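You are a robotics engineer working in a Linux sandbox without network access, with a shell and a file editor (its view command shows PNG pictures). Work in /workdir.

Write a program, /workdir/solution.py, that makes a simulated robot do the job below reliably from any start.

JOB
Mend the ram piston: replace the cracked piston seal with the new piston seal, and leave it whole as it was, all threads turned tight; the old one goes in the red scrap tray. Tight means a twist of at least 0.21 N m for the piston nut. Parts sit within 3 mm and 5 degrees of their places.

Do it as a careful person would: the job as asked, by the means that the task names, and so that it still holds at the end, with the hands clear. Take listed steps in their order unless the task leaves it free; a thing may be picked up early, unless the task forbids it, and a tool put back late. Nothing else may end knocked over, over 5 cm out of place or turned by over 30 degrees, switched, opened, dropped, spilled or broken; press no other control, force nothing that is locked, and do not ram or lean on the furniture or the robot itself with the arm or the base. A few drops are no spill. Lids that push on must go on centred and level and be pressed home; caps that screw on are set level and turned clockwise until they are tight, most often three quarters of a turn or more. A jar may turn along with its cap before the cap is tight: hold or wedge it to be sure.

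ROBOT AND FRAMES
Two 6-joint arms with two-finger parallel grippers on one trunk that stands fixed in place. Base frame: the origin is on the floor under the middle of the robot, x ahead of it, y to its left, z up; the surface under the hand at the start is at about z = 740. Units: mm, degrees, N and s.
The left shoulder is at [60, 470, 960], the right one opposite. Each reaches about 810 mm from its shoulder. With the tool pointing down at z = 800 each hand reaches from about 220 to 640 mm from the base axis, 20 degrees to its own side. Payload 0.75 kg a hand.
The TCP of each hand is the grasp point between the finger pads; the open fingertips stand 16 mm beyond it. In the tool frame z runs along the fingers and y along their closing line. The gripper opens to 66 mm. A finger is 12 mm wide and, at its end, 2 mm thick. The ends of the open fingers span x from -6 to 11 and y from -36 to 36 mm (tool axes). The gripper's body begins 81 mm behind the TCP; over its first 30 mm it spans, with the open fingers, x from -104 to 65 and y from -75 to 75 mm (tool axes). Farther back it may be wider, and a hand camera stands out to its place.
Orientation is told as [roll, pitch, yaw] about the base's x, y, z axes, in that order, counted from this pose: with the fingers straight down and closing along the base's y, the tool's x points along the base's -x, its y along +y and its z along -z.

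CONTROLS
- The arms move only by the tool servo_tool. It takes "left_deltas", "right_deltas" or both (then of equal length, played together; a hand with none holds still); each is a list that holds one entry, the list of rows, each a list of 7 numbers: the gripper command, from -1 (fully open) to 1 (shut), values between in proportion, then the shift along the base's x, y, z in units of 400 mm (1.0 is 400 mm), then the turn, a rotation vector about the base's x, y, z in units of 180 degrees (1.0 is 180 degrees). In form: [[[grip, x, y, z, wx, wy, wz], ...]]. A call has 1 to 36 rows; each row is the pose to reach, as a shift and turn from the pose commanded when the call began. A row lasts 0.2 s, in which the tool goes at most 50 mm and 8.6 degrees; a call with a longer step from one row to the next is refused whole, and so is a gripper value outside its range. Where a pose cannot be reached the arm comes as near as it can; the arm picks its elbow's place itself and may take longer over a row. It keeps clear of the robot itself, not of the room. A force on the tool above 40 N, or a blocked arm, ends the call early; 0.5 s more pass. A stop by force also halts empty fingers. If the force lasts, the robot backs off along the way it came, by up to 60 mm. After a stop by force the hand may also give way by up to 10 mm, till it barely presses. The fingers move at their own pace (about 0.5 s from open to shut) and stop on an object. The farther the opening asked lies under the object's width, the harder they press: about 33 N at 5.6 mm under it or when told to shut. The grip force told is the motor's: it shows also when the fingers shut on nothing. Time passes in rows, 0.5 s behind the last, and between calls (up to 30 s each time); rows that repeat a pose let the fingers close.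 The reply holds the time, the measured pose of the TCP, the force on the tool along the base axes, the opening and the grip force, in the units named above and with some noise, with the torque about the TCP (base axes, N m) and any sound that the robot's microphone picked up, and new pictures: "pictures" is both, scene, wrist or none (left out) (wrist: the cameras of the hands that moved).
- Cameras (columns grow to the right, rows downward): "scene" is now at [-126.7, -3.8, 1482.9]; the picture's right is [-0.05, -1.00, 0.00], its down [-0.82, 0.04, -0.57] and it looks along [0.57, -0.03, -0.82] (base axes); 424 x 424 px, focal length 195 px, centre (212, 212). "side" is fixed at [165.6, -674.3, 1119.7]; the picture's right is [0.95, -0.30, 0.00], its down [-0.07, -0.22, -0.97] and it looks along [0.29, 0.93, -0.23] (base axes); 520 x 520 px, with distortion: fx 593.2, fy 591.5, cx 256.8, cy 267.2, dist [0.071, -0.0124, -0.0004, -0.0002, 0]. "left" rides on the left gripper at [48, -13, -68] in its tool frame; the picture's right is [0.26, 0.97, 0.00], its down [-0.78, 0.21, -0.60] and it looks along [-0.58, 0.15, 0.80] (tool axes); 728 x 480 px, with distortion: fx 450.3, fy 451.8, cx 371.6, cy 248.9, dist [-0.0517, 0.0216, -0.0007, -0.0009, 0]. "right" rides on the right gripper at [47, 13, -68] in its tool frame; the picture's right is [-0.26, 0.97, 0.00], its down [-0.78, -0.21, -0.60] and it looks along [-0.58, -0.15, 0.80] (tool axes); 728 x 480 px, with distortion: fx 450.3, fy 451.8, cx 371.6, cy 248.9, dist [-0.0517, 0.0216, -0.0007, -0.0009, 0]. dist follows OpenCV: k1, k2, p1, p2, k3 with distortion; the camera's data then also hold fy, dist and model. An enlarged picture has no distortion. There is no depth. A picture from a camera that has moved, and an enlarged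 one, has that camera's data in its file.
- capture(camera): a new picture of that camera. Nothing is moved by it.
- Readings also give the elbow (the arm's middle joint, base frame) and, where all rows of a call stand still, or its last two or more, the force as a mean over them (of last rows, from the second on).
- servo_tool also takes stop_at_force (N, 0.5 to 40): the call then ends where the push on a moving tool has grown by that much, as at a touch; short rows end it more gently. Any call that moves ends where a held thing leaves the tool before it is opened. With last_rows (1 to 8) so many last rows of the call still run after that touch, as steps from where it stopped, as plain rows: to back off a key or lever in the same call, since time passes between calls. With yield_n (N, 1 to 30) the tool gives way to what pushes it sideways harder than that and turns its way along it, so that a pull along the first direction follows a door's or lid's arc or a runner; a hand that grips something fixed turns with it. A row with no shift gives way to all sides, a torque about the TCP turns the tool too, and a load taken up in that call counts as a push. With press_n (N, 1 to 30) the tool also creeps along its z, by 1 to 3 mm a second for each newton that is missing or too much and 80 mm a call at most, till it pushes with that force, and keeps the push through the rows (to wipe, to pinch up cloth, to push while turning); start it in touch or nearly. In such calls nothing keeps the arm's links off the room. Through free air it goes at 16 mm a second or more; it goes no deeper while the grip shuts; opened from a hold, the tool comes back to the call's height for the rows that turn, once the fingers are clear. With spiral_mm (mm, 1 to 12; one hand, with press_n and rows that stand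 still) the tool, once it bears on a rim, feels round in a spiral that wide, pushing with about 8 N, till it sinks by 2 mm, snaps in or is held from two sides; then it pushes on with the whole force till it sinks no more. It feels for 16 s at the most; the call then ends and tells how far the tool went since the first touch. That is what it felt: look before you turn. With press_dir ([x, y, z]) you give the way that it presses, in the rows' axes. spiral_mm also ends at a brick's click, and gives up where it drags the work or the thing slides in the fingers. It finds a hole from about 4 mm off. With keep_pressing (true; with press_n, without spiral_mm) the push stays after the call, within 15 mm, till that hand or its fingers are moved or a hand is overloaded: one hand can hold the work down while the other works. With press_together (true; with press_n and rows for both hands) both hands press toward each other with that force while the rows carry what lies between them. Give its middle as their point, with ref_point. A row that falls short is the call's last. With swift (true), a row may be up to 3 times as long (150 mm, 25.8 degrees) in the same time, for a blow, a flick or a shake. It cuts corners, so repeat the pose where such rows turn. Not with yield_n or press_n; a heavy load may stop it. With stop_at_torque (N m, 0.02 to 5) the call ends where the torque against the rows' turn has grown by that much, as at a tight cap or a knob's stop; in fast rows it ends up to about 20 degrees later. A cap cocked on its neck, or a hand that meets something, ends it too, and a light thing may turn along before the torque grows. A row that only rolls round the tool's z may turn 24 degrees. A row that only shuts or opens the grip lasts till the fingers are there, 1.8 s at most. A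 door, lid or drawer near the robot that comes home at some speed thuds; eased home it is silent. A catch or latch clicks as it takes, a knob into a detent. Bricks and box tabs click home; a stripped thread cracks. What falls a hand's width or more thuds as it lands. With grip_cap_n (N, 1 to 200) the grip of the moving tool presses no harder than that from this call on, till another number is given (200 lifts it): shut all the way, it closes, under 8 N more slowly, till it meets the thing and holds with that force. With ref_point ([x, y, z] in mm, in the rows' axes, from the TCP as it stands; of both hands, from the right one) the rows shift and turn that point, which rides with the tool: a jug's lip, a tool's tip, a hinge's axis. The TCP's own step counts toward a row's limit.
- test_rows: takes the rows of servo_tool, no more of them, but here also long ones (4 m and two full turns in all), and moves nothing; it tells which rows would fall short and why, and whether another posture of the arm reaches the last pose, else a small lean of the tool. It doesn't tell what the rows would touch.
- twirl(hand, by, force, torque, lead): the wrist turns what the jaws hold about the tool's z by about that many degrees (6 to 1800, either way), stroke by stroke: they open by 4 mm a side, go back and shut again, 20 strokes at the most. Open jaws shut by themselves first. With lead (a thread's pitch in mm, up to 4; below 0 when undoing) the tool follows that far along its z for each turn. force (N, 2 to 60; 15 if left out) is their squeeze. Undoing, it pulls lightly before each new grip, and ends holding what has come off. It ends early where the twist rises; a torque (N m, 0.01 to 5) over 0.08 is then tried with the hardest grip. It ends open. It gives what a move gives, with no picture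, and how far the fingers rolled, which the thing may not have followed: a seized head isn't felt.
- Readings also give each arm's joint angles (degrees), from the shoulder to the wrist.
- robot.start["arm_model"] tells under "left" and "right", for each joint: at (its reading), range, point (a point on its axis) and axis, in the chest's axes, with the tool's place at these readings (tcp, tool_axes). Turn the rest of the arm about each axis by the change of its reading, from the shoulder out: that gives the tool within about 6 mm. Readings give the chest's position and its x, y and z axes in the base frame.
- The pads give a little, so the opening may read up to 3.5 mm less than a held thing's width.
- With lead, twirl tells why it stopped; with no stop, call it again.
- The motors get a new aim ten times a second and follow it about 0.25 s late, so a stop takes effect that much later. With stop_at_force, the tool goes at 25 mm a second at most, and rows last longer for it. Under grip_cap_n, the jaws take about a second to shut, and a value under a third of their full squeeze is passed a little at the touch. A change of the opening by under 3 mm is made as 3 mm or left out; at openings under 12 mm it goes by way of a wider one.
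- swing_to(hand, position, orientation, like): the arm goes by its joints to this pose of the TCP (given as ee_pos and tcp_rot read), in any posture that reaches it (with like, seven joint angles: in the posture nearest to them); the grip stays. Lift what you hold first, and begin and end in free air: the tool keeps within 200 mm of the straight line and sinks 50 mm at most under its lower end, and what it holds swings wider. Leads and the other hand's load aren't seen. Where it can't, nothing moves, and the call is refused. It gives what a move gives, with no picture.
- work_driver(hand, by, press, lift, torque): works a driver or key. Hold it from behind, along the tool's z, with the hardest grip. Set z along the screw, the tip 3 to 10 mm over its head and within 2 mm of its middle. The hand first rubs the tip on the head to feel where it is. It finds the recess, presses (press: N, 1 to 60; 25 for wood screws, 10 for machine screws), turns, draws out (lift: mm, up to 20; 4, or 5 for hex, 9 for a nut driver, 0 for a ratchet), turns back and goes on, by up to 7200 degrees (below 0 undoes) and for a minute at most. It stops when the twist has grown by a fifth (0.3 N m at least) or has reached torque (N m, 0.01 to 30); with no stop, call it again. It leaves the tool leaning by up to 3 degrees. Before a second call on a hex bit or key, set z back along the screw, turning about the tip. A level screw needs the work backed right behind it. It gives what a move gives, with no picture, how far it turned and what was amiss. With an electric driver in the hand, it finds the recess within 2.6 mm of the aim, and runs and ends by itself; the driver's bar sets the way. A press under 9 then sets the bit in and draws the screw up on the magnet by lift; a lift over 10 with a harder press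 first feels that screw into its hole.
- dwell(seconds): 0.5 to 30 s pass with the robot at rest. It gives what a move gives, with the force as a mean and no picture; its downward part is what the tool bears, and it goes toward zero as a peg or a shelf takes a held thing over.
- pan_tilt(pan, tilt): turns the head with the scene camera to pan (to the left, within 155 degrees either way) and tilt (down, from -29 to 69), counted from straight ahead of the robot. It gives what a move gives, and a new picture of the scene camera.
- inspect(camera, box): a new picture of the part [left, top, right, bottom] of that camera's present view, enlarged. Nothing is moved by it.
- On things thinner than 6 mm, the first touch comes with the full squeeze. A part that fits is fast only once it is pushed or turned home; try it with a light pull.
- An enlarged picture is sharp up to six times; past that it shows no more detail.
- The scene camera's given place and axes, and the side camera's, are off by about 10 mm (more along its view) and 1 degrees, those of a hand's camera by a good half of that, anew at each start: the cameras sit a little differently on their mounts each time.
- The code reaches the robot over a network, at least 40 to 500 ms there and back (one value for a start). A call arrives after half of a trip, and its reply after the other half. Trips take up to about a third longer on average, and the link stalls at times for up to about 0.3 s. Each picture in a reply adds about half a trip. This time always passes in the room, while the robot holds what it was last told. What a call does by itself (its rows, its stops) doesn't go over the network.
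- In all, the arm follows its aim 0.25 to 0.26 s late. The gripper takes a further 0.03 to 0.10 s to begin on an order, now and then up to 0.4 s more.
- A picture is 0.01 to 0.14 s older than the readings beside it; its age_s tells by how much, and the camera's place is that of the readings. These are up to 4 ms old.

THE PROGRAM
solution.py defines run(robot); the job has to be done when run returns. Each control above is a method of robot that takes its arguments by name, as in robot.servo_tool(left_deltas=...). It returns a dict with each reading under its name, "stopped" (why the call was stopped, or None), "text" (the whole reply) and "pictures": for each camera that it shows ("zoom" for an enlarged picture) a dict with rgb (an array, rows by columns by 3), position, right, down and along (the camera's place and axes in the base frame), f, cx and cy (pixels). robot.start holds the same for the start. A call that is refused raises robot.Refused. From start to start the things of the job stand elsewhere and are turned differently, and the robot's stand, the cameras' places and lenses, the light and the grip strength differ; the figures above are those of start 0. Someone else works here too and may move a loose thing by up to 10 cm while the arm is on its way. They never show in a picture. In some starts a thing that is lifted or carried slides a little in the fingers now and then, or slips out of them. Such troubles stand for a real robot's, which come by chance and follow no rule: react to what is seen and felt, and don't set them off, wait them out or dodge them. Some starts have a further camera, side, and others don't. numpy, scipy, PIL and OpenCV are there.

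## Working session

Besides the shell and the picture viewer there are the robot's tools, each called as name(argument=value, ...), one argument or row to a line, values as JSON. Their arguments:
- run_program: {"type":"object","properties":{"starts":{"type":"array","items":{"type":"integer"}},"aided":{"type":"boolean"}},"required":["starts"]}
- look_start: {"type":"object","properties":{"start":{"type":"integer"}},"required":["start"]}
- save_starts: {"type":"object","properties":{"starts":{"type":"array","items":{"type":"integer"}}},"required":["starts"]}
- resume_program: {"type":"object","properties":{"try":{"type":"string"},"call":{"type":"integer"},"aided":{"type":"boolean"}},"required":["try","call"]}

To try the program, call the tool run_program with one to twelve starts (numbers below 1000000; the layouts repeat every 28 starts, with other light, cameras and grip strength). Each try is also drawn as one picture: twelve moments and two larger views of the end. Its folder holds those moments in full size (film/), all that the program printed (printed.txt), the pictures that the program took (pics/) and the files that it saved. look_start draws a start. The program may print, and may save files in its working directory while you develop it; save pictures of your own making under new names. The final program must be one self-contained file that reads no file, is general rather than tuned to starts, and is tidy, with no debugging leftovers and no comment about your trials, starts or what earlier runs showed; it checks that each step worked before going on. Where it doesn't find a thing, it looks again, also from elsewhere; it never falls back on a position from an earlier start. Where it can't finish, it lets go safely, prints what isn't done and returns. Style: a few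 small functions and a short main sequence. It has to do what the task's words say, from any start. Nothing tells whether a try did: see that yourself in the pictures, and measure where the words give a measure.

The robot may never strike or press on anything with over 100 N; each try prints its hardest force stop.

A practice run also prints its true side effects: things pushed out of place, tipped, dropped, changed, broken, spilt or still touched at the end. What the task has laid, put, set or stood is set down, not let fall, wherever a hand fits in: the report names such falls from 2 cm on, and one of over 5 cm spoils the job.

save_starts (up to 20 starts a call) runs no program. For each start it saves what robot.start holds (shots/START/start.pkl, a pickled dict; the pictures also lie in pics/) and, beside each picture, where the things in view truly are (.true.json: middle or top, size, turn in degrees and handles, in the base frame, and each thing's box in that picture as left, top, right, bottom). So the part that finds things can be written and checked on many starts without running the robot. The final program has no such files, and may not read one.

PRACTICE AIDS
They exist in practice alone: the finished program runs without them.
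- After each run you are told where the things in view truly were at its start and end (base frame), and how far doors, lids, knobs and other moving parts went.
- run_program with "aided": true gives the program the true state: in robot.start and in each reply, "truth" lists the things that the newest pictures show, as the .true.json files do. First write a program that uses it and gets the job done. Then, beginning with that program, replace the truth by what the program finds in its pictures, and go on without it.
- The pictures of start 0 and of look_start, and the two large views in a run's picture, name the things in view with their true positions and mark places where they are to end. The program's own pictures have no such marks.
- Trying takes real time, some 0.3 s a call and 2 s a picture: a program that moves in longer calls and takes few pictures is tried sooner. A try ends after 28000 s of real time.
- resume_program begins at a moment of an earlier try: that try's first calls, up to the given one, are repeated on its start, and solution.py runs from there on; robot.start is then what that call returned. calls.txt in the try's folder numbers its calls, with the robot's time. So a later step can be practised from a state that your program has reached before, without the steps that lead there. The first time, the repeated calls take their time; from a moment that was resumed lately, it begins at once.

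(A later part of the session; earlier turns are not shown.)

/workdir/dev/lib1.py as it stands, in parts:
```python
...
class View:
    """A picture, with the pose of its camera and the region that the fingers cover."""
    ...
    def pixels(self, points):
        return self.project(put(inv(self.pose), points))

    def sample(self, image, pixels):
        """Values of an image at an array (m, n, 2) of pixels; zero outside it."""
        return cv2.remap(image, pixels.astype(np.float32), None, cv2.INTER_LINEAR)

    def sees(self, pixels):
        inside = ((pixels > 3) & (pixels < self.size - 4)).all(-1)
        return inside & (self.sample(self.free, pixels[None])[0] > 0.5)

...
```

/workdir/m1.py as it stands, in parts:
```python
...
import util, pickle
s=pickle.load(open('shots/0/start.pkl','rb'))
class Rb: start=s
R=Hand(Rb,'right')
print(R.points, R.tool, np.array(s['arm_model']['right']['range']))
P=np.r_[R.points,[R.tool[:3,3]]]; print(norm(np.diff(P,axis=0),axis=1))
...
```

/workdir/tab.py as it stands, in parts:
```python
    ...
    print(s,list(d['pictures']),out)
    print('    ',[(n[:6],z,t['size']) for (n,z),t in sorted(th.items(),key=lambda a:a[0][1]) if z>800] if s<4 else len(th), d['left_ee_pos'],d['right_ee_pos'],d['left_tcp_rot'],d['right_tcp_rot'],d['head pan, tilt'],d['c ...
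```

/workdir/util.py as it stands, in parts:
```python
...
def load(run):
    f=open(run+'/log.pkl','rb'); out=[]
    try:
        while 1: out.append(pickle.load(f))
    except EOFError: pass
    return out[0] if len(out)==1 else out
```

```bash
cd /workdir; cat dev/e10.py; echo -----; cat m2.py; echo ----; cat util.py; echo ----; cat mm.py; echo ---; cat dev/kin.py; ls shots shots/0 shots/0/pics; cat shots/0/pics/*scene*.true.json | head -150
```

```text
def run(robot):
    robot = Logged(robot); L, W = thaw(robot, '/workdir/runs/008_start0/s0.pkl')
    L.reading = robot.dwell(seconds=0.5); show(L, 'start'); L.grip = 1.0
    L.command = L.command + [0, 0, 0, 0, 0, 300]
    def state(tag):
        print(tag, 'cmd %.1f q %.1f lag %.2f' % (L.command[5], L.value('joint angles')[6], L.command[5] - L.value('joint angles')[6]), 'Tz', L.value('torque')[2], 'w', L.value('width'), 'z', L.pose()[2, 3].round(1), L.reading['stopped'] or '', [l for l in L.reading['text'].split('\n') if 'sound' in l or 'hear' in l])
    state('start'); L.roll(-120); state('r'); L.roll(-120); state('r')
    for k in range(30):
        L.play(np.outer([1, 1, 1], [0, 0, 0, 0, 0, -3]), pictures='wrist' if k % 5 == 4 else 'none'); state('step')
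        if k % 5 == 4: truth(L.reading, 'nut', 'washer')
-----
exec(open('dev/lib1.py').read()); exec(open('dev/dbg.py').read())
import util, pickle
class Rb: start={}
def views(run):
    log=util.load(run); L,W=thaw(Rb,run+'/end.pkl'); out={}
    for i,(n,k,o) in enumerate(log[1:],1):
        if 'left' in o.get('pictures',{}) and 'left_ee_pos' in o:
            L.reading=o; v=View(o['pictures']['left'],L.pose()@L.mount); mask_fingers(v,L.mount,L.value('width')); out[i]=(v,L.pose(),o)
    return out,W
def ring(r,b,h,sides=48):
    O=polygon(r,sides); B=polygon(b)
    def f(eye):
        E=np.r_[rim(O,h),rim(B,h)]; F=rim(O,0); G=rim(B,0)
        F=F[~hidden(F[:,:3],eye,[(O,0,h)])]
        at=G[:,:2]+(eye[:2]-G[:,:2])*h/eye[2]
        return np.r_[E,F,G[norm(at,axis=1)<b-0.3]]
    return f
----
import pickle
def load(run):
    f=open(run+'/log.pkl','rb'); out=[]
    try:
        while 1: out.append(pickle.load(f))
    except EOFError: pass
    return out[0] if len(out)==1 else out
----
import sys,os
from PIL import Image,ImageDraw
out=sys.argv[1]; n=int(sys.argv[2]); sc=float(sys.argv[3]); fs=sys.argv[4:]
ims=[Image.open(f).convert('RGB') for f in fs]
ims=[im.resize((int(im.width*sc),int(im.height*sc)),Image.LANCZOS) for im in ims]
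w=max(i.width for i in ims); h=max(i.height for i in ims)
M=Image.new('RGB',(w*n,h*((len(ims)+n-1)//n)))
for i,im in enumerate(ims):
    ImageDraw.Draw(im).text((5,5),os.path.basename(fs[i]),fill=(255,255,0)); M.paste(im,((i%n)*w,(i//n)*h))
M.save(out)
---
class Kin:
    J = [0, 1, 3, 4, 5, 6]
    def __init__(s, m):
        s.at = np.array(m['at'])[s.J]; s.pt = np.array(m['point'])[s.J] + [0, 0, 960]
        s.ax = np.array(m['axis'])[s.J]; s.ax /= np.linalg.norm(s.ax, axis=1)[:, None]
        s.p = np.array(m['tcp']) + [0, 0, 960]; s.R = Rot.from_matrix(np.array(m['tool_axes']).T).as_matrix()
    def fk(s, q):
        R, t = np.eye(3), np.zeros(3); A = []; P = []
        for a, c, d in zip(s.ax, s.pt, np.radians(q - s.at)):
            A.append(R @ a); P.append(R @ c + t)
            Ri = Rot.from_rotvec(a * d).as_matrix()
            t = t + R @ (c - Ri @ c); R = R @ Ri
        p = R @ s.p + t
        Jm = np.array([np.r_[np.cross(a, p - c) * np.pi / 180, a] for a, c in zip(A, P)]).T
        return p, R @ s.R, Jm
    def ik(s, p, R, q):
        q = np.array(q, float)
        for _ in range(30):
            p0, R_, Jm = s.fk(q)
            e = np.r_[p - p0, Rot.from_matrix(R @ R_.T).as_rotvec(degrees=True)]
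            if np.abs(e).max() < 1e-3: break
            d = np.linalg.solve(Jm, e); q += d / max(1, np.abs(d).max() / 20)
        return q
shots:
0
1
10
11
12
13
14
15
16
17
18
19
2
20
21
22
23
24
25
26
27
28
29
3
4
5
6
7
8
9

shots/0:
pics
start.pkl

shots/0/pics:
000_left.json
000_left.png
000_left.true.json
000_right.json
000_right.png
000_right.true.json
000_scene.json
000_scene.png
000_scene.true.json
000_side.json
000_side.png
000_side.true.json
{"time_s": 0.0, "things": [{"name": "piston body", "centre": [460.0, 180.0, 854.0], "size": [48.0, 48.0, 58.0], "yaw": -90.0, "tilt": 0, "foot_top_z": [825.0, 883.0]}, {"name": "guide ring", "centre": [460.0, 180.0, 842.0], "size": [50.0, 50.0, 10.0], "yaw": -90.0, "tilt": 0, "foot_top_z": [837.0, 847.0]}, {"name": "back-up ring", "centre": [460.0, 180.0, 850.0], "size": [49.0, 49.0, 7.0], "yaw": -90.0, "tilt": 0, "foot_top_z": [847.0, 854.0]}, {"name": "new piston seal", "centre": [544.0, 334.0, 746.0], "size": [51.0, 51.0, 12.0], "yaw": -79.0, "tilt": 0, "foot_top_z": [740.0, 752.0], "box": [127, 184, 138, 193]}, {"name": "back-up ring", "centre": [460.0, 180.0, 869.0], "size": [49.0, 49.0, 7.0], "yaw": -90.0, "tilt": 0, "foot_top_z": [866.0, 873.0]}, {"name": "guide ring", "centre": [460.0, 180.0, 878.0], "size": [50.0, 50.0, 10.0], "yaw": -90.0, "tilt": 0, "foot_top_z": [873.0, 883.0]}, {"name": "piston end plate", "centre": [460.0, 180.0, 888.0], "size": [48.0, 48.0, 12.0], "yaw": -90.0, "tilt": 0, "foot_top_z": [882.0, 894.0], "box": [150, 176, 163, 185]}, {"name": "thrust washer", "centre": [460.0, 180.0, 898.0], "size": [36.0, 36.0, 8.0], "yaw": -90.0, "tilt": 0, "foot_top_z": [894.0, 902.0]}, {"name": "piston nut", "centre": [460.0, 180.0, 909.0], "size": [30.0, 35.0, 14.0], "yaw": -90.0, "tilt": 0, "foot_top_z":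 [902.0, 916.0], "box": [151, 172, 160, 181]}, {"name": "cracked piston seal", "centre": [460.0, 180.0, 860.0], "size": [51.0, 51.0, 12.0], "yaw": -90.0, "tilt": 0, "foot_top_z": [854.0, 866.0]}, {"name": "scrap", "top": [460.0, -105.0, 744.0], "size": [132.0, 102.0], "yaw": -90.0}, {"name": "red scrap tray", "centre": [460.0, -105.0, 757.0], "size": [140.0, 110.0, 35.0], "yaw": -90.0, "tilt": 0, "foot_top_z": [740.0, 775.0], "box": [207, 187, 238, 210]}]}
```

View /workdir/start0/pics/000_scene.png

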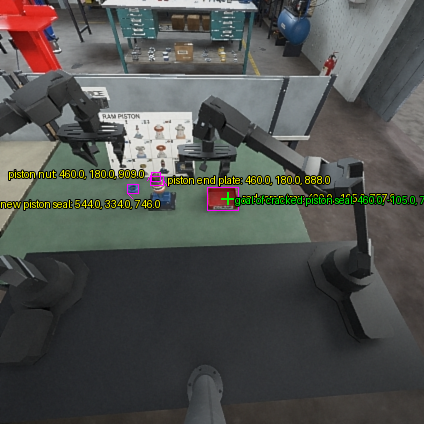

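View /workdir/start0/pics/000_left.png

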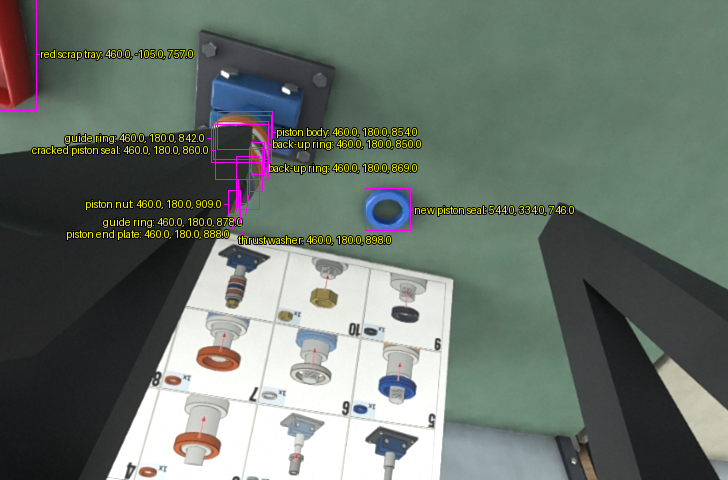

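View /workdir/start0/pics/000_side.png

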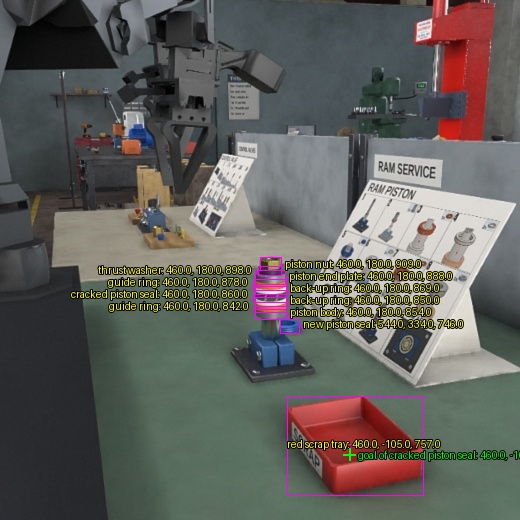

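```bash
cd /workdir; cat > /tmp/a.py <<'E'
import util,glob,pickle,numpy as np
s=pickle.load(open('shots/0/start.pkl','rb'))
print(s.keys()); print(s['arm_model']['left']['range'], s['arm_model']['right']['range'])
seen=set()
for r in sorted(glob.glob('runs/*')):
    try: log=util.load(r)
    except Exception as e: continue
    if not isinstance(log,list): continue
    for e in log[1:]:
        try: n,k,o=e
        except: continue
        if o.get('stopped') and o['stopped'][:30] not in seen: seen.add(o['stopped'][:30]); print(r,n,repr(o['stopped']))
        if n=='inspect' and str(k) not in seen: seen.add(str(k)); z=o['pictures']['zoom']; print(r,k,z['rgb'].shape,z['f'],z['cx'],z['cy'])
for i in range(0,28,3):
    s=pickle.load(open(f'shots/{i}/start.pkl','rb')); print(i,s['head pan, tilt'],np.round(s['pictures']['scene']['position']),s['pictures']['scene']['f'],s['pictures']['scene']['rgb'].shape,s['pictures']['left']['rgb'].shape,s['pictures']['left']['f'],s['chest position'])
E
PYTHONPATH=. python3 /tmp/a.py; cat tab.py | head -30; python3 tab.py 2>/dev/null | head -32
```

```text
dict_keys(['stopped', 'text', 'time_s', 'left_ee_pos', 'left_tcp_rot', 'left_ft_force', 'left_torque', 'left_width', 'left_finger_force', 'left_joint angles', 'left_elbow', 'right_ee_pos', 'right_tcp_rot', 'right_ft_force', 'right_torque', 'right_width', 'right_finger_force', 'right_joint angles', 'right_elbow', 'chest position', 'chest axes', 'head pan, tilt', 'pictures', 'arm_model'])
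[[-175.0, 175.0], [-104.0, 70.0], [0.0, 0.0], [2.0, 178.0], [-175.0, 175.0], [-105.0, 126.0], [-175.0, 175.0]] [[-175.0, 175.0], [-104.0, 70.0], [0.0, 0.0], [2.0, 178.0], [-175.0, 175.0], [-105.0, 126.0], [-175.0, 175.0]]
runs/004_start0 {'camera': 'scene', 'box': [120, 150, 200, 230]} (424, 424, 3) 1034.0 487.6 328.6
runs/004_start0 {'camera': 'side', 'box': [225, 245, 315, 335]} (520, 520, 3) 3417.3 184.1 128.4
runs/004_start0 {'camera': 'side', 'box': [200, 140, 350, 290]} (520, 520, 3) 2056.0 197.0 440.6
runs/005_start0 {'camera': 'scene', 'box': [60, 100, 260, 300]} (424, 424, 3) 413.6 322.2 237.4
runs/007_start0 {'camera': 'side', 'box': [225, 200, 315, 290]} (520, 520, 3) 3420.4 184.1 388.0
runs/007_start0 twirl 'the grip shut on nothing'
runs/007_start0 twirl 'the jaws are shut, and hold nothing'
runs/008_start0 servo_tool 'stopped in row 6 (left hand): the held thing left the tool; the commanded pose is now the measured one'
runs/009_start0 {'camera': 'side', 'box': [225, 215, 315, 305]} (520, 520, 3) 3420.4 184.1 301.5
runs/009_start0 servo_tool 'stopped in row 4 (left hand): the held thing left the tool; the commanded pose is now the measured one'
runs/009_start0 servo_tool 'stopped in row 2 (left hand): the force on the tool passed its limit at 40 N (the readings are from after the stop); the commanded pose is now the measured one'
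runs/009_start0 servo_tool 'stopped in row 3 (left hand): the force on the tool passed its limit at 40 N (the readings are from after the stop); the commanded pose is now the measured one'
runs/015_start0 servo_tool 'stopped in row 13 (left hand): the held thing left the tool; the commanded pose is now the measured one'
0 [-2.8, 55.3] [-127.   -4. 1483.] 195.1 (424, 424, 3) (480, 728, 3) 450.3 [0.1, 0.0, 960.1]
3 [-6.4, 63.2] [-138.   -8. 1472.] 175.3 (424, 424, 3) (480, 728, 3) 450.3 [0.2, -0.2, 960.2]
6 [16.5, 38.8] [-114.   28. 1509.] 169.7 (424, 424, 3) (480, 728, 3) 450.3 [-0.2, -0.0, 959.9]
9 [16.5, 47.9] [-122.   25. 1494.] 219.0 (424, 424, 3) (480, 728, 3) 450.3 [0.2, 0.1, 960.1]
12 [-3.4, 47.0] [-116.   -5. 1494.] 179.4 (424, 424, 3) (480, 728, 3) 450.3 [0.0, 0.1, 960.0]
15 [13.5, 53.0] [-126.   20. 1486.] 184.1 (424, 424, 3) (480, 728, 3) 450.3 [-0.1, -0.1, 960.0]
18 [2.6, 40.1] [-111.    4. 1506.] 191.7 (424, 424, 3) (480, 728, 3) 450.3 [0.0, 0.1, 959.8]
21 [15.8, 45.4] [-119.   25. 1498.] 173.5 (424, 424, 3) (480, 728, 3) 450.3 [0.1, 0.1, 960.1]
24 [-0.2, 56.2] [-128.   -0. 1482.] 184.7 (424, 424, 3) (480, 728, 3) 450.3 [-0.0, 0.0, 960.0]
27 [-1.6, 53.6] [-125.   -2. 1485.] 205.6 (424, 424, 3) (480, 728, 3) 450.3 [-0.0, 0.0, 959.8]
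import pickle,json,glob
for s in range(30):
    d=pickle.load(open(f'shots/{s}/start.pkl','rb'))
    th={}
    for f in glob.glob(f'shots/{s}/pics/*.true.json'):
        for t in json.load(open(f))['things']:
            c=t.get('centre',t.get('top'))
            th[(t['name'],c[2])]=t
    out=[]
    for (n,z),t in sorted(th.items(),key=lambda a:a[0][1]):
        if n in('piston nut','new piston seal','red scrap tray'): out.append(f"{n.split()[0]} {t['centre']} y{t['yaw']}")
    print(s,list(d['pictures']),out)
    print('    ',[(n[:6],z,t['size']) for (n,z),t in sorted(th.items(),key=lambda a:a[0][1]) if z>800] if s<4 else len(th), d['left_ee_pos'],d['right_ee_pos'],d['left_tcp_rot'],d['right_tcp_rot'],d['head pan, tilt'],d['chest position'])
0 ['scene', 'right', 'left', 'side'] ['new [544.0, 334.0, 746.0] y-79.0', 'red [460.0, -105.0, 757.0] y-90.0', 'piston [460.0, 180.0, 909.0] y-90.0']
     [('guide ', 842.0, [50.0, 50.0, 10.0]), ('back-u', 850.0, [49.0, 49.0, 7.0]), ('piston', 854.0, [48.0, 48.0, 58.0]), ('cracke', 860.0, [51.0, 51.0, 12.0]), ('back-u', 869.0, [49.0, 49.0, 7.0]), ('guide ', 878.0, [50.0, 50.0, 10.0]), ('piston', 888.0, [48.0, 48.0, 12.0]), ('thrust', 898.0, [36.0, 36.0, 8.0]), ('piston', 909.0, [30.0, 35.0, 14.0])] [324.8, 264.8, 1107.6] [287.4, -18.9, 1064.3] [0.7, 0.9, -0.1] [-1.2, 0.6, 0.5] [-2.8, 55.3] [0.1, 0.0, 960.1]
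1 ['scene', 'right', 'left', 'side'] ['new [420.0, 549.0, 746.0] y-23.0', 'piston [460.0, 280.0, 909.0] y-90.0']
     [('guide ', 842.0, [50.0, 50.0, 10.0]), ('back-u', 850.0, [49.0, 49.0, 7.0]), ('piston', 854.0, [48.0, 48.0, 58.0]), ('cracke', 860.0, [51.0, 51.0, 12.0]), ('back-u', 869.0, [49.0, 49.0, 7.0]), ('guide ', 878.0, [50.0, 50.0, 10.0]), ('piston', 888.0, [48.0, 48.0, 12.0]), ('thrust', 898.0, [36.0, 36.0, 8.0]), ('piston', 909.0, [30.0, 35.0, 14.0])] [255.2, 332.4, 1176.8] [394.4, -469.1, 1034.0] [0.5, 0.8, 0.0] [0.1, 1.2, -0.1] [20.0, 40.3] [-0.2, -0.0, 960.1]
2 ['scene', 'right', 'left', 'side'] ['new [371.0, 366.0, 746.0] y138.0', 'red [460.0, -105.0, 757.0] y-90.0', 'piston [460.0, 180.0, 909.0] y-90.0']
     [('guide ', 842.0, [50.0, 50.0, 10.0]), ('back-u', 850.0, [49.0, 49.0, 7.0]), ('piston', 854.0, [48.0, 48.0, 58.0]), ('cracke', 860.0, [51.0, 51.0, 12.0]), ('back-u', 869.0, [49.0, 49.0, 7.0]), ('guide ', 878.0, [50.0, 50.0, 10.0]), ('piston', 888.0, [48.0, 48.0, 12.0]), ('thrust', 898.0, [36.0, 36.0, 8.0]), ('piston', 909.0, [30.0, 35.0, 14.0])] [333.2, 254.7, 1105.6] [282.8, -53.2, 1065.4] [0.8, 0.9, 0.0] [-1.1, 0.7, 0.4] [16.8, 53.6] [0.1, 0.0, 960.1]
3 ['scene', 'right', 'left', 'side'] ['new [355.0, 244.0, 746.0] y83.0', 'red [460.0, -105.0, 757.0] y-90.0', 'piston [460.0, 180.0, 909.0] y-90.0']
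     [('guide ', 842.0, [50.0, 50.0, 10.0]), ('back-u', 850.0, [49.0, 49.0, 7.0]), ('piston', 854.0, [48.0, 48.0, 58.0]), ('cracke', 860.0, [51.0, 51.0, 12.0]), ('back-u', 869.0, [49.0, 49.0, 7.0]), ('guide ', 878.0, [50.0, 50.0, 10.0]), ('piston', 888.0, [48.0, 48.0, 12.0]), ('thrust', 898.0, [36.0, 36.0, 8.0]), ('piston', 909.0, [30.0, 35.0, 14.0])] [377.8, 270.1, 1067.3] [287.4, -5.5, 1064.7] [0.6, 1.0, -0.1] [-1.2, 0.7, 0.5] [-6.4, 63.2] [0.2, -0.2, 960.2]
4 ['scene', 'right', 'left', 'side'] ['new [577.0, 110.0, 746.0] y-44.0', 'red [460.0, -105.0, 757.0] y-90.0', 'piston [460.0, 180.0, 909.0] y-90.0']
     12 [345.6, 300.9, 1124.8] [281.5, -60.3, 1065.7] [0.5, 0.9, -0.1] [-1.0, 0.6, 0.4] [-8.7, 59.2] [0.0, 0.0, 960.0]
5 ['scene', 'right', 'left', 'side'] ['new [533.0, 424.0, 746.0] y-80.0', 'piston [460.0, 280.0, 909.0] y-90.0']
     11 [381.6, 464.8, 1121.7] [394.6, -469.7, 1034.0] [0.1, 1.2, 0.1] [0.1, 1.1, -0.2] [3.7, 53.0] [-0.1, -0.2, 960.0]
6 ['scene', 'right', 'left', 'side'] ['new [521.0, 319.0, 746.0] y-73.0', 'red [460.0, -105.0, 757.0] y-90.0', 'piston [460.0, 180.0, 909.0] y-90.0']
     12 [356.7, 289.1, 1105.7] [287.0, -16.2, 1064.2] [0.6, 0.9, -0.1] [-1.2, 0.7, 0.5] [16.5, 38.8] [-0.2, -0.0, 959.9]
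7 ['scene', 'right', 'left', 'side'] ['new [327.0, 173.0, 746.0] y61.0', 'piston [460.0, 230.0, 909.0] y-90.0']
     11 [369.6, 410.3, 1102.4] [394.9, -470.8, 1034.2] [0.3, 1.0, -0.1] [-0.1, 1.1, 0.2] [-0.3, 42.0] [-0.1, -0.2, 959.8]
8 ['scene', 'right', 'left', 'side'] ['new [462.0, 336.0, 746.0] y-12.0', 'red [460.0, -155.0, 757.0] y-90.0', 'piston [460.0, 130.0, 909.0] y-90.0']
     13 [386.7, 269.1, 1066.6] [279.9, -71.2, 1104.5] [0.6, 1.1, -0.1] [-1.0, 0.7, 0.4] [-6.1, 49.3] [-0.1, 0.1, 960.0]
9 ['scene', 'right', 'left', 'side'] ['new [334.0, 351.0, 746.0] y20.0', 'red [460.0, -55.0, 757.0] y-90.0', 'piston [460.0, 230.0, 909.0] y-90.0']
     13 [427.3, 349.9, 1067.0] [287.6, -20.4, 1064.7] [0.4, 1.1, 0.0] [-1.2, 0.6, 0.3] [16.5, 47.9] [0.2, 0.1, 960.1]
10 ['scene', 'right', 'left', 'side'] ['new [495.0, 376.0, 746.0] y-133.0', 'red [460.0, -105.0, 757.0] y-90.0', 'piston [460.0, 180.0, 909.0] y-90.0']
     12 [382.5, 374.4, 1067.4] [281.6, -60.6, 1064.8] [0.4, 1.1, -0.1] [-1.1, 0.6, 0.3] [5.7, 42.4] [-0.1, 0.1, 960.1]
11 ['scene', 'right', 'left', 'side'] ['new [541.0, 287.0, 746.0] y-113.0', 'red [460.0, -105.0, 757.0] y-90.0', 'piston [460.0, 180.0, 909.0] y-90.0']
     12 [333.9, 252.5, 1111.7] [286.0, -32.0, 1064.6] [0.7, 0.9, -0.1] [-1.2, 0.7, 0.4] [8.9, 49.9] [0.0, 0.3, 960.2]
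12 ['scene', 'right', 'left', 'side'] ['new [413.0, 311.0, 746.0] y-79.0', 'red [460.0, -105.0, 757.0] y-90.0', 'piston [460.0, 180.0, 909.0] y-90.0']
     12 [276.7, 221.7, 1150.3] [287.5, -12.0, 1064.9] [0.8, 0.7, -0.1] [-1.2, 0.6, 0.5] [-3.4, 47.0] [0.0, 0.1, 960.0]
13 ['scene', 'right', 'left', 'side'] ['new [487.0, 287.0, 746.0] y113.0', 'red [460.0, -155.0, 757.0] y-90.0', 'piston [460.0, 130.0, 909.0] y-90.0']
     12 [307.9, 174.8, 1066.8] [280.0, -69.2, 1095.6] [0.9, 0.8, -0.2] [-1.1, 0.6, 0.3] [-6.5, 38.5] [0.0, -0.1, 960.1]
14 ['scene', 'right', 'left', 'side'] ['new [331.0, 178.0, 746.0] y26.0', 'red [460.0, -105.0, 757.0] y-90.0', 'piston [460.0, 180.0, 909.0] y-90.0']
     12 [340.0, 243.8, 1099.1] [282.2, -56.6, 1064.9] [0.7, 1.0, -0.2] [-1.1, 0.6, 0.3] [16.0, 46.2] [-0.1, -0.2, 960.0]
15 ['scene', 'right', 'left', 'side'] ['new [548.0, 442.0, 746.0] y-135.0', 'red [460.0, -105.0, 757.0] y-90.0', 'piston [460.0, 180.0, 909.0] y-90.0']
     12 [275.2, 224.5, 1154.4] [287.0, -19.2, 1064.3] [0.8, 0.7, 0.0] [-1.2, 0.7, 0.5] [13.5, 53.0] [-0.1, -0.1, 960.0]
```

```bash
cd /workdir; cat > /tmp/b.py <<'E'
exec(open('dev/lib1.py').read())
import pickle,json,glob
np.set_printoptions(precision=2,suppress=True,linewidth=200)
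# tones in the truth boxes of start pictures: mat, seal, tray
for cam in ('left','right','scene'):
  for s in range(28):
    d=pickle.load(open(f'shots/{s}/start.pkl','rb')); v=View(d['pictures'][cam]); th=json.load(open(f'shots/{s}/pics/000_{cam}.true.json'))['things']
    g=np.mgrid[280:560:8,-300:600:8,740:741].reshape(3,-1).T.astype(float); px=v.pixels(g); ok=v.sees(px); t=v.sample(v.tones,px[ok][None])[0]
    green=-(t[:,1]+t[:,2]); sel=t[(green>np.percentile(green,60))&(green<np.percentile(green,95))]; mat=np.median(sel,0)
    out=f'{cam} {s} mat {mat} sd {sel.std(0)}'
    for n,key in (('new piston seal',lambda t:t[:,2]-t[:,1]),('red scrap tray',lambda t:t[:,1]),('piston nut',lambda t:t[:,1]-2*t[:,2]),('guide ring',lambda t:t[:,1]-t[:,2])):
        for x in th:
            if x['name']==n and 'box' in x:
                l,tp,r,b=x['box']; t=v.tones[max(tp,0):b,max(l,0):r].reshape(-1,3)
                if len(t)>20: k=key(t); out+=f' | {n[:5]} {np.median(t[k>np.percentile(k,80)],0)-mat}'; break
    if s%2==0 or cam=='left': print(out)
E
python3 /tmp/b.py
```

```text
left 0 mat [ 4.82 -0.39 -0.26] sd [0.05 0.01 0.01] | new p [-0.04 -0.66  1.32] | red s [-0.77  2.57  0.09] | pisto [-0.37  0.37 -0.32] | guide [-0.22  1.18 -0.38]
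left 1 mat [ 4.41 -0.31 -0.3 ] sd [0.08 0.02 0.02] | new p [-0.03 -0.7   1.32] | pisto [-0.35  0.45 -0.75] | guide [-0.12  1.37 -0.79]
left 2 mat [ 4.76 -0.29 -0.33] sd [0.05 0.02 0.02] | new p [ 0.03 -0.64  1.31] | red s [-0.64  2.67  0.07] | pisto [-0.14  0.51 -0.78] | guide [-0.18  1.42 -0.84]
left 3 mat [ 4.73 -0.21 -0.46] sd [0.07 0.01 0.01] | new p [ 0.11 -0.55  1.31] | red s [-0.31  0.32  0.35] | guide [-0.23  1.37 -0.63]
left 4 mat [ 4.77 -0.41 -0.3 ] sd [0.04 0.02 0.02] | new p [ 0.09 -0.4   1.22] | pisto [-0.17  0.5  -0.76] | guide [-0.14  1.34 -0.62]
left 5 mat [ 4.84 -0.38 -0.26] sd [0.07 0.01 0.01] | new p [ 0.07 -0.65  1.32] | pisto [-0.04  0.53 -0.71] | guide [-0.27  1.39 -0.74]
left 6 mat [ 4.6  -0.24 -0.37] sd [0.06 0.02 0.02] | new p [ 0.08 -0.67  1.35] | pisto [-0.24  0.54 -0.75] | guide [-0.25  1.38 -0.72]
left 7 mat [ 4.98 -0.29 -0.33] sd [0.05 0.04 0.04] | pisto [-0.31  0.41 -0.79] | guide [-0.22  1.45 -0.89]
left 8 mat [ 4.82 -0.37 -0.38] sd [0.05 0.01 0.01] | new p [-0.01 -0.68  1.35] | pisto [ 0.1   0.52 -0.75] | guide [-0.24  1.43 -0.83]
left 9 mat [ 4.44 -0.36 -0.23] sd [0.08 0.05 0.06] | pisto [ 0.06  0.56 -0.71] | guide [-0.31  1.32 -0.57]
left 10 mat [ 4.61 -0.27 -0.44] sd [0.06 0.01 0.01] | new p [ 0.06 -0.69  1.36] | guide [-0.39  1.42 -0.89]
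left 11 mat [ 4.58 -0.37 -0.26] sd [0.1  0.03 0.02] | new p [ 0.2  -0.64  1.31] | red s [-0.77  2.41  0.08] | pisto [-0.19  0.49 -0.72] | guide [-0.2   1.34 -0.7 ]
left 12 mat [ 4.81 -0.26 -0.42] sd [0.07 0.01 0.01] | new p [-0.02 -0.7   1.35] | red s [-0.74  2.53  0.1 ] | pisto [-0.47  0.51 -0.73] | guide [-0.2   1.41 -0.8 ]
left 13 mat [ 4.8  -0.32 -0.26] sd [0.06 0.01 0.01] | new p [-0.05 -0.71  1.32] | red s [-0.71  2.67  0.08] | pisto [-0.44  0.5  -0.83] | guide [-0.29  1.48 -0.93]
left 14 mat [ 4.66 -0.26 -0.44] sd [0.07 0.02 0.01] | new p [-0.04 -0.65  1.29] | red s [-0.82  2.56  0.08] | pisto [-0.32  0.53 -0.78] | guide [-0.24  1.36 -0.66]
left 15 mat [ 4.97 -0.34 -0.36] sd [0.05 0.01 0.01] | new p [-0.16 -0.63  1.3 ] | red s [-0.68  2.49  0.11] | pisto [-0.32  0.48 -0.75] | guide [-0.17  1.34 -0.6 ]
left 16 mat [ 4.63 -0.18 -0.47] sd [0.08 0.02 0.02] | new p [-0.11 -0.46  1.09] | red s [-0.71  2.36  0.1 ] | pisto [-0.22  0.55 -0.74] | guide [-0.27  1.34 -0.74]
left 17 mat [ 4.84 -0.29 -0.39] sd [0.05 0.02 0.02] | new p [ 0.03 -0.7   1.34] | pisto [-0.39  0.41 -0.78] | guide [-0.32  1.49 -0.97]
left 18 mat [ 4.89 -0.39 -0.29] sd [0.06 0.01 0.01] | new p [ 0.   -0.7   1.32] | red s [-0.71  2.56  0.12] | pisto [-0.3   0.51 -0.69] | guide [-0.21  1.33 -0.6 ]
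left 19 mat [ 4.77 -0.23 -0.37] sd [0.04 0.01 0.01] | new p [-0.17 -0.69  1.33] | red s [-0.73  2.68  0.07] | pisto [-0.24  0.5  -0.79] | guide [-0.22  1.46 -0.94]
left 20 mat [ 4.8  -0.23 -0.39] sd [0.04 0.01 0.01] | new p [-0.12 -0.69  1.33] | red s [-0.49  0.29  0.35] | guide [-0.21  1.35 -0.84]
left 21 mat [ 4.68 -0.34 -0.22] sd [0.08 0.02 0.02] | new p [ 0.07 -0.7   1.33] | pisto [-0.16  0.46 -0.34] | guide [-0.24  1.32 -0.57]
left 22 mat [ 4.66 -0.38 -0.3 ] sd [0.05 0.01 0.01] | new p [ 0.03 -0.63  1.29] | red s [-0.55  2.35  0.13] | pisto [-0.22  0.5  -0.74] | guide [-0.19  1.33 -0.59]
left 23 mat [ 4.6  -0.27 -0.41] sd [0.09 0.01 0.01] | new p [-0.07 -0.67  1.37] | guide [-0.17  1.35 -0.69]
left 24 mat [ 4.72 -0.3  -0.34] sd [0.05 0.01 0.01] | new p [ 0.03 -0.72  1.35] | red s [-0.7   2.48  0.06] | pisto [-0.29  0.49 -0.53] | guide [-0.2   1.27 -0.59]
left 25 mat [ 4.71 -0.31 -0.34] sd [0.05 0.01 0.01] | new p [-0.02 -0.68  1.34] | pisto [-0.27  0.5  -0.68] | guide [-0.27  1.35 -0.67]
left 26 mat [ 4.54 -0.3  -0.29] sd [0.07 0.02 0.01] | red s [-0.64  2.55  0.08] | pisto [-0.23  0.58 -0.81] | guide [-0.1   1.49 -0.97]
left 27 mat [ 4.59 -0.3  -0.38] sd [0.05 0.01 0.01] | new p [ 0.04 -0.64  1.32]
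right 0 mat [ 4.96 -0.36 -0.27] sd [0.08 0.02 0.01] | red s [-0.71  2.71  0.14] | pisto [-0.64  0.34 -0.5 ]
right 2 mat [ 4.65 -0.3  -0.32] sd [0.08 0.02 0.01] | red s [-0.69  2.69  0.12]
right 4 mat [ 4.8  -0.36 -0.27] sd [0.07 0.02 0.01] | new p [-0.07 -0.61  1.27] | red s [-0.63  2.7   0.14]
right 6 mat [ 4.83 -0.17 -0.38] sd [0.07 0.02 0.01] | red s [-0.74  2.71  0.13] | pisto [-0.62  0.32 -0.12]
right 8 mat [ 4.75 -0.3  -0.41] sd [0.1  0.02 0.01] | red s [-0.76  2.75  0.11]
right 10 mat [ 4.65 -0.26 -0.41] sd [0.09 0.02 0.01] | red s [-0.71  2.58  0.13]
right 12 mat [ 4.89 -0.27 -0.39] sd [0.12 0.03 0.02] | red s [-0.78  2.76  0.11]
right 14 mat [ 4.88 -0.28 -0.42] sd [0.1  0.02 0.02] | red s [-0.73  2.66  0.13]
right 16 mat [ 4.88 -0.19 -0.44] sd [0.14 0.02 0.01] | red s [-0.85  2.7   0.12]
right 18 mat [ 4.83 -0.38 -0.28] sd [0.09 0.02 0.01] | red s [-0.76  2.72  0.14]
right 20 mat [ 4.98 -0.24 -0.39] sd [0.08 0.02 0.01] | red s [-0.8   2.8   0.11]
right 22 mat [ 4.68 -0.44 -0.24] sd [0.07 0.02 0.01] | red s [-0.69  2.65  0.13]
right 24 mat [ 4.84 -0.22 -0.38] sd [0.08 0.02 0.01] | red s [-0.72  2.64  0.13]
right 26 mat [ 4.63 -0.33 -0.24] sd [0.07 0.02 0.02] | new p [ 0.13 -0.57  1.27] | red s [-0.49  2.63  0.11]
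scene 0 mat [ 4.75 -0.37 -0.28] sd [0.04 0.01 0.01] | new p [-0.14 -0.32  1.03] | red s [-0.61  2.52  0.15] | pisto [-0.36  0.42 -0.34]
scene 2 mat [ 4.83 -0.32 -0.31] sd [0.04 0.01 0.01] | new p [-0.21 -0.44  1.11] | red s [-0.65  2.53  0.13] | pisto [-0.12  0.41 -0.37]
scene 4 mat [ 5.02 -0.41 -0.32] sd [0.03 0.01 0.01] | new p [-0.18 -0.34  1.02] | red s [-0.57  2.53  0.13] | pisto [-0.41  0.4  -0.4 ]
scene 6 mat [ 4.65 -0.19 -0.43] sd [0.05 0.01 0.01] | new p [-0.17 -0.27  0.88] | red s [-0.52  2.49  0.15]
scene 8 mat [ 4.74 -0.31 -0.41] sd [0.05 0.01 0.01] | new p [-0.23 -0.28  0.92] | red s [-0.55  2.44  0.13]
scene 10 mat [ 4.85 -0.26 -0.44] sd [0.05 0.01 0.01] | new p [-0.23 -0.43  1.11] | red s [-0.6   2.51  0.14] | pisto [-0.58  0.41 -0.38]
scene 12 mat [ 4.85 -0.29 -0.4 ] sd [0.04 0.01 0.01] | new p [-0.32 -0.37  1.04] | red s [-0.53  2.48  0.15] | pisto [-0.5   0.43 -0.28]
scene 14 mat [ 4.93 -0.28 -0.45] sd [0.03 0.01 0.01] | new p [-0.11 -0.44  1.06] | red s [-0.67  2.54  0.12] | pisto [-0.4   0.42 -0.39]
scene 16 mat [ 4.76 -0.2  -0.44] sd [0.06 0.01 0.01] | new p [-0.17 -0.42  1.09] | red s [-0.66  2.46  0.13] | pisto [-0.32  0.55 -0.43]
scene 18 mat [ 4.86 -0.33 -0.31] sd [0.05 0.01 0.01] | new p [-0.1  -0.46  1.11] | red s [-0.5   2.48  0.15] | pisto [-0.36  0.41 -0.26]
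scene 20 mat [ 4.85 -0.29 -0.4 ] sd [0.03 0.01 0.01] | red s [-0.64  2.54  0.13] | pisto [-0.24  0.41 -0.4 ]
scene 22 mat [ 4.83 -0.31 -0.29] sd [0.04 0.01 0.01] | new p [-0.12 -0.39  1.09] | red s [-0.47  2.45  0.15] | pisto [-0.33  0.41 -0.25]
scene 24 mat [ 4.78 -0.27 -0.37] sd [0.05 0.01 0.01] | new p [-0.09 -0.35  1.04] | red s [-0.5   2.51  0.16] | pisto [-0.5   0.45 -0.44]
scene 26 mat [ 4.63 -0.32 -0.28] sd [0.06 0.01 0.01] | new p [-0.06 -0.32  1.05] | red s [-0.57  2.53  0.12] | pisto [-0.22  0.43 -0.35]
```

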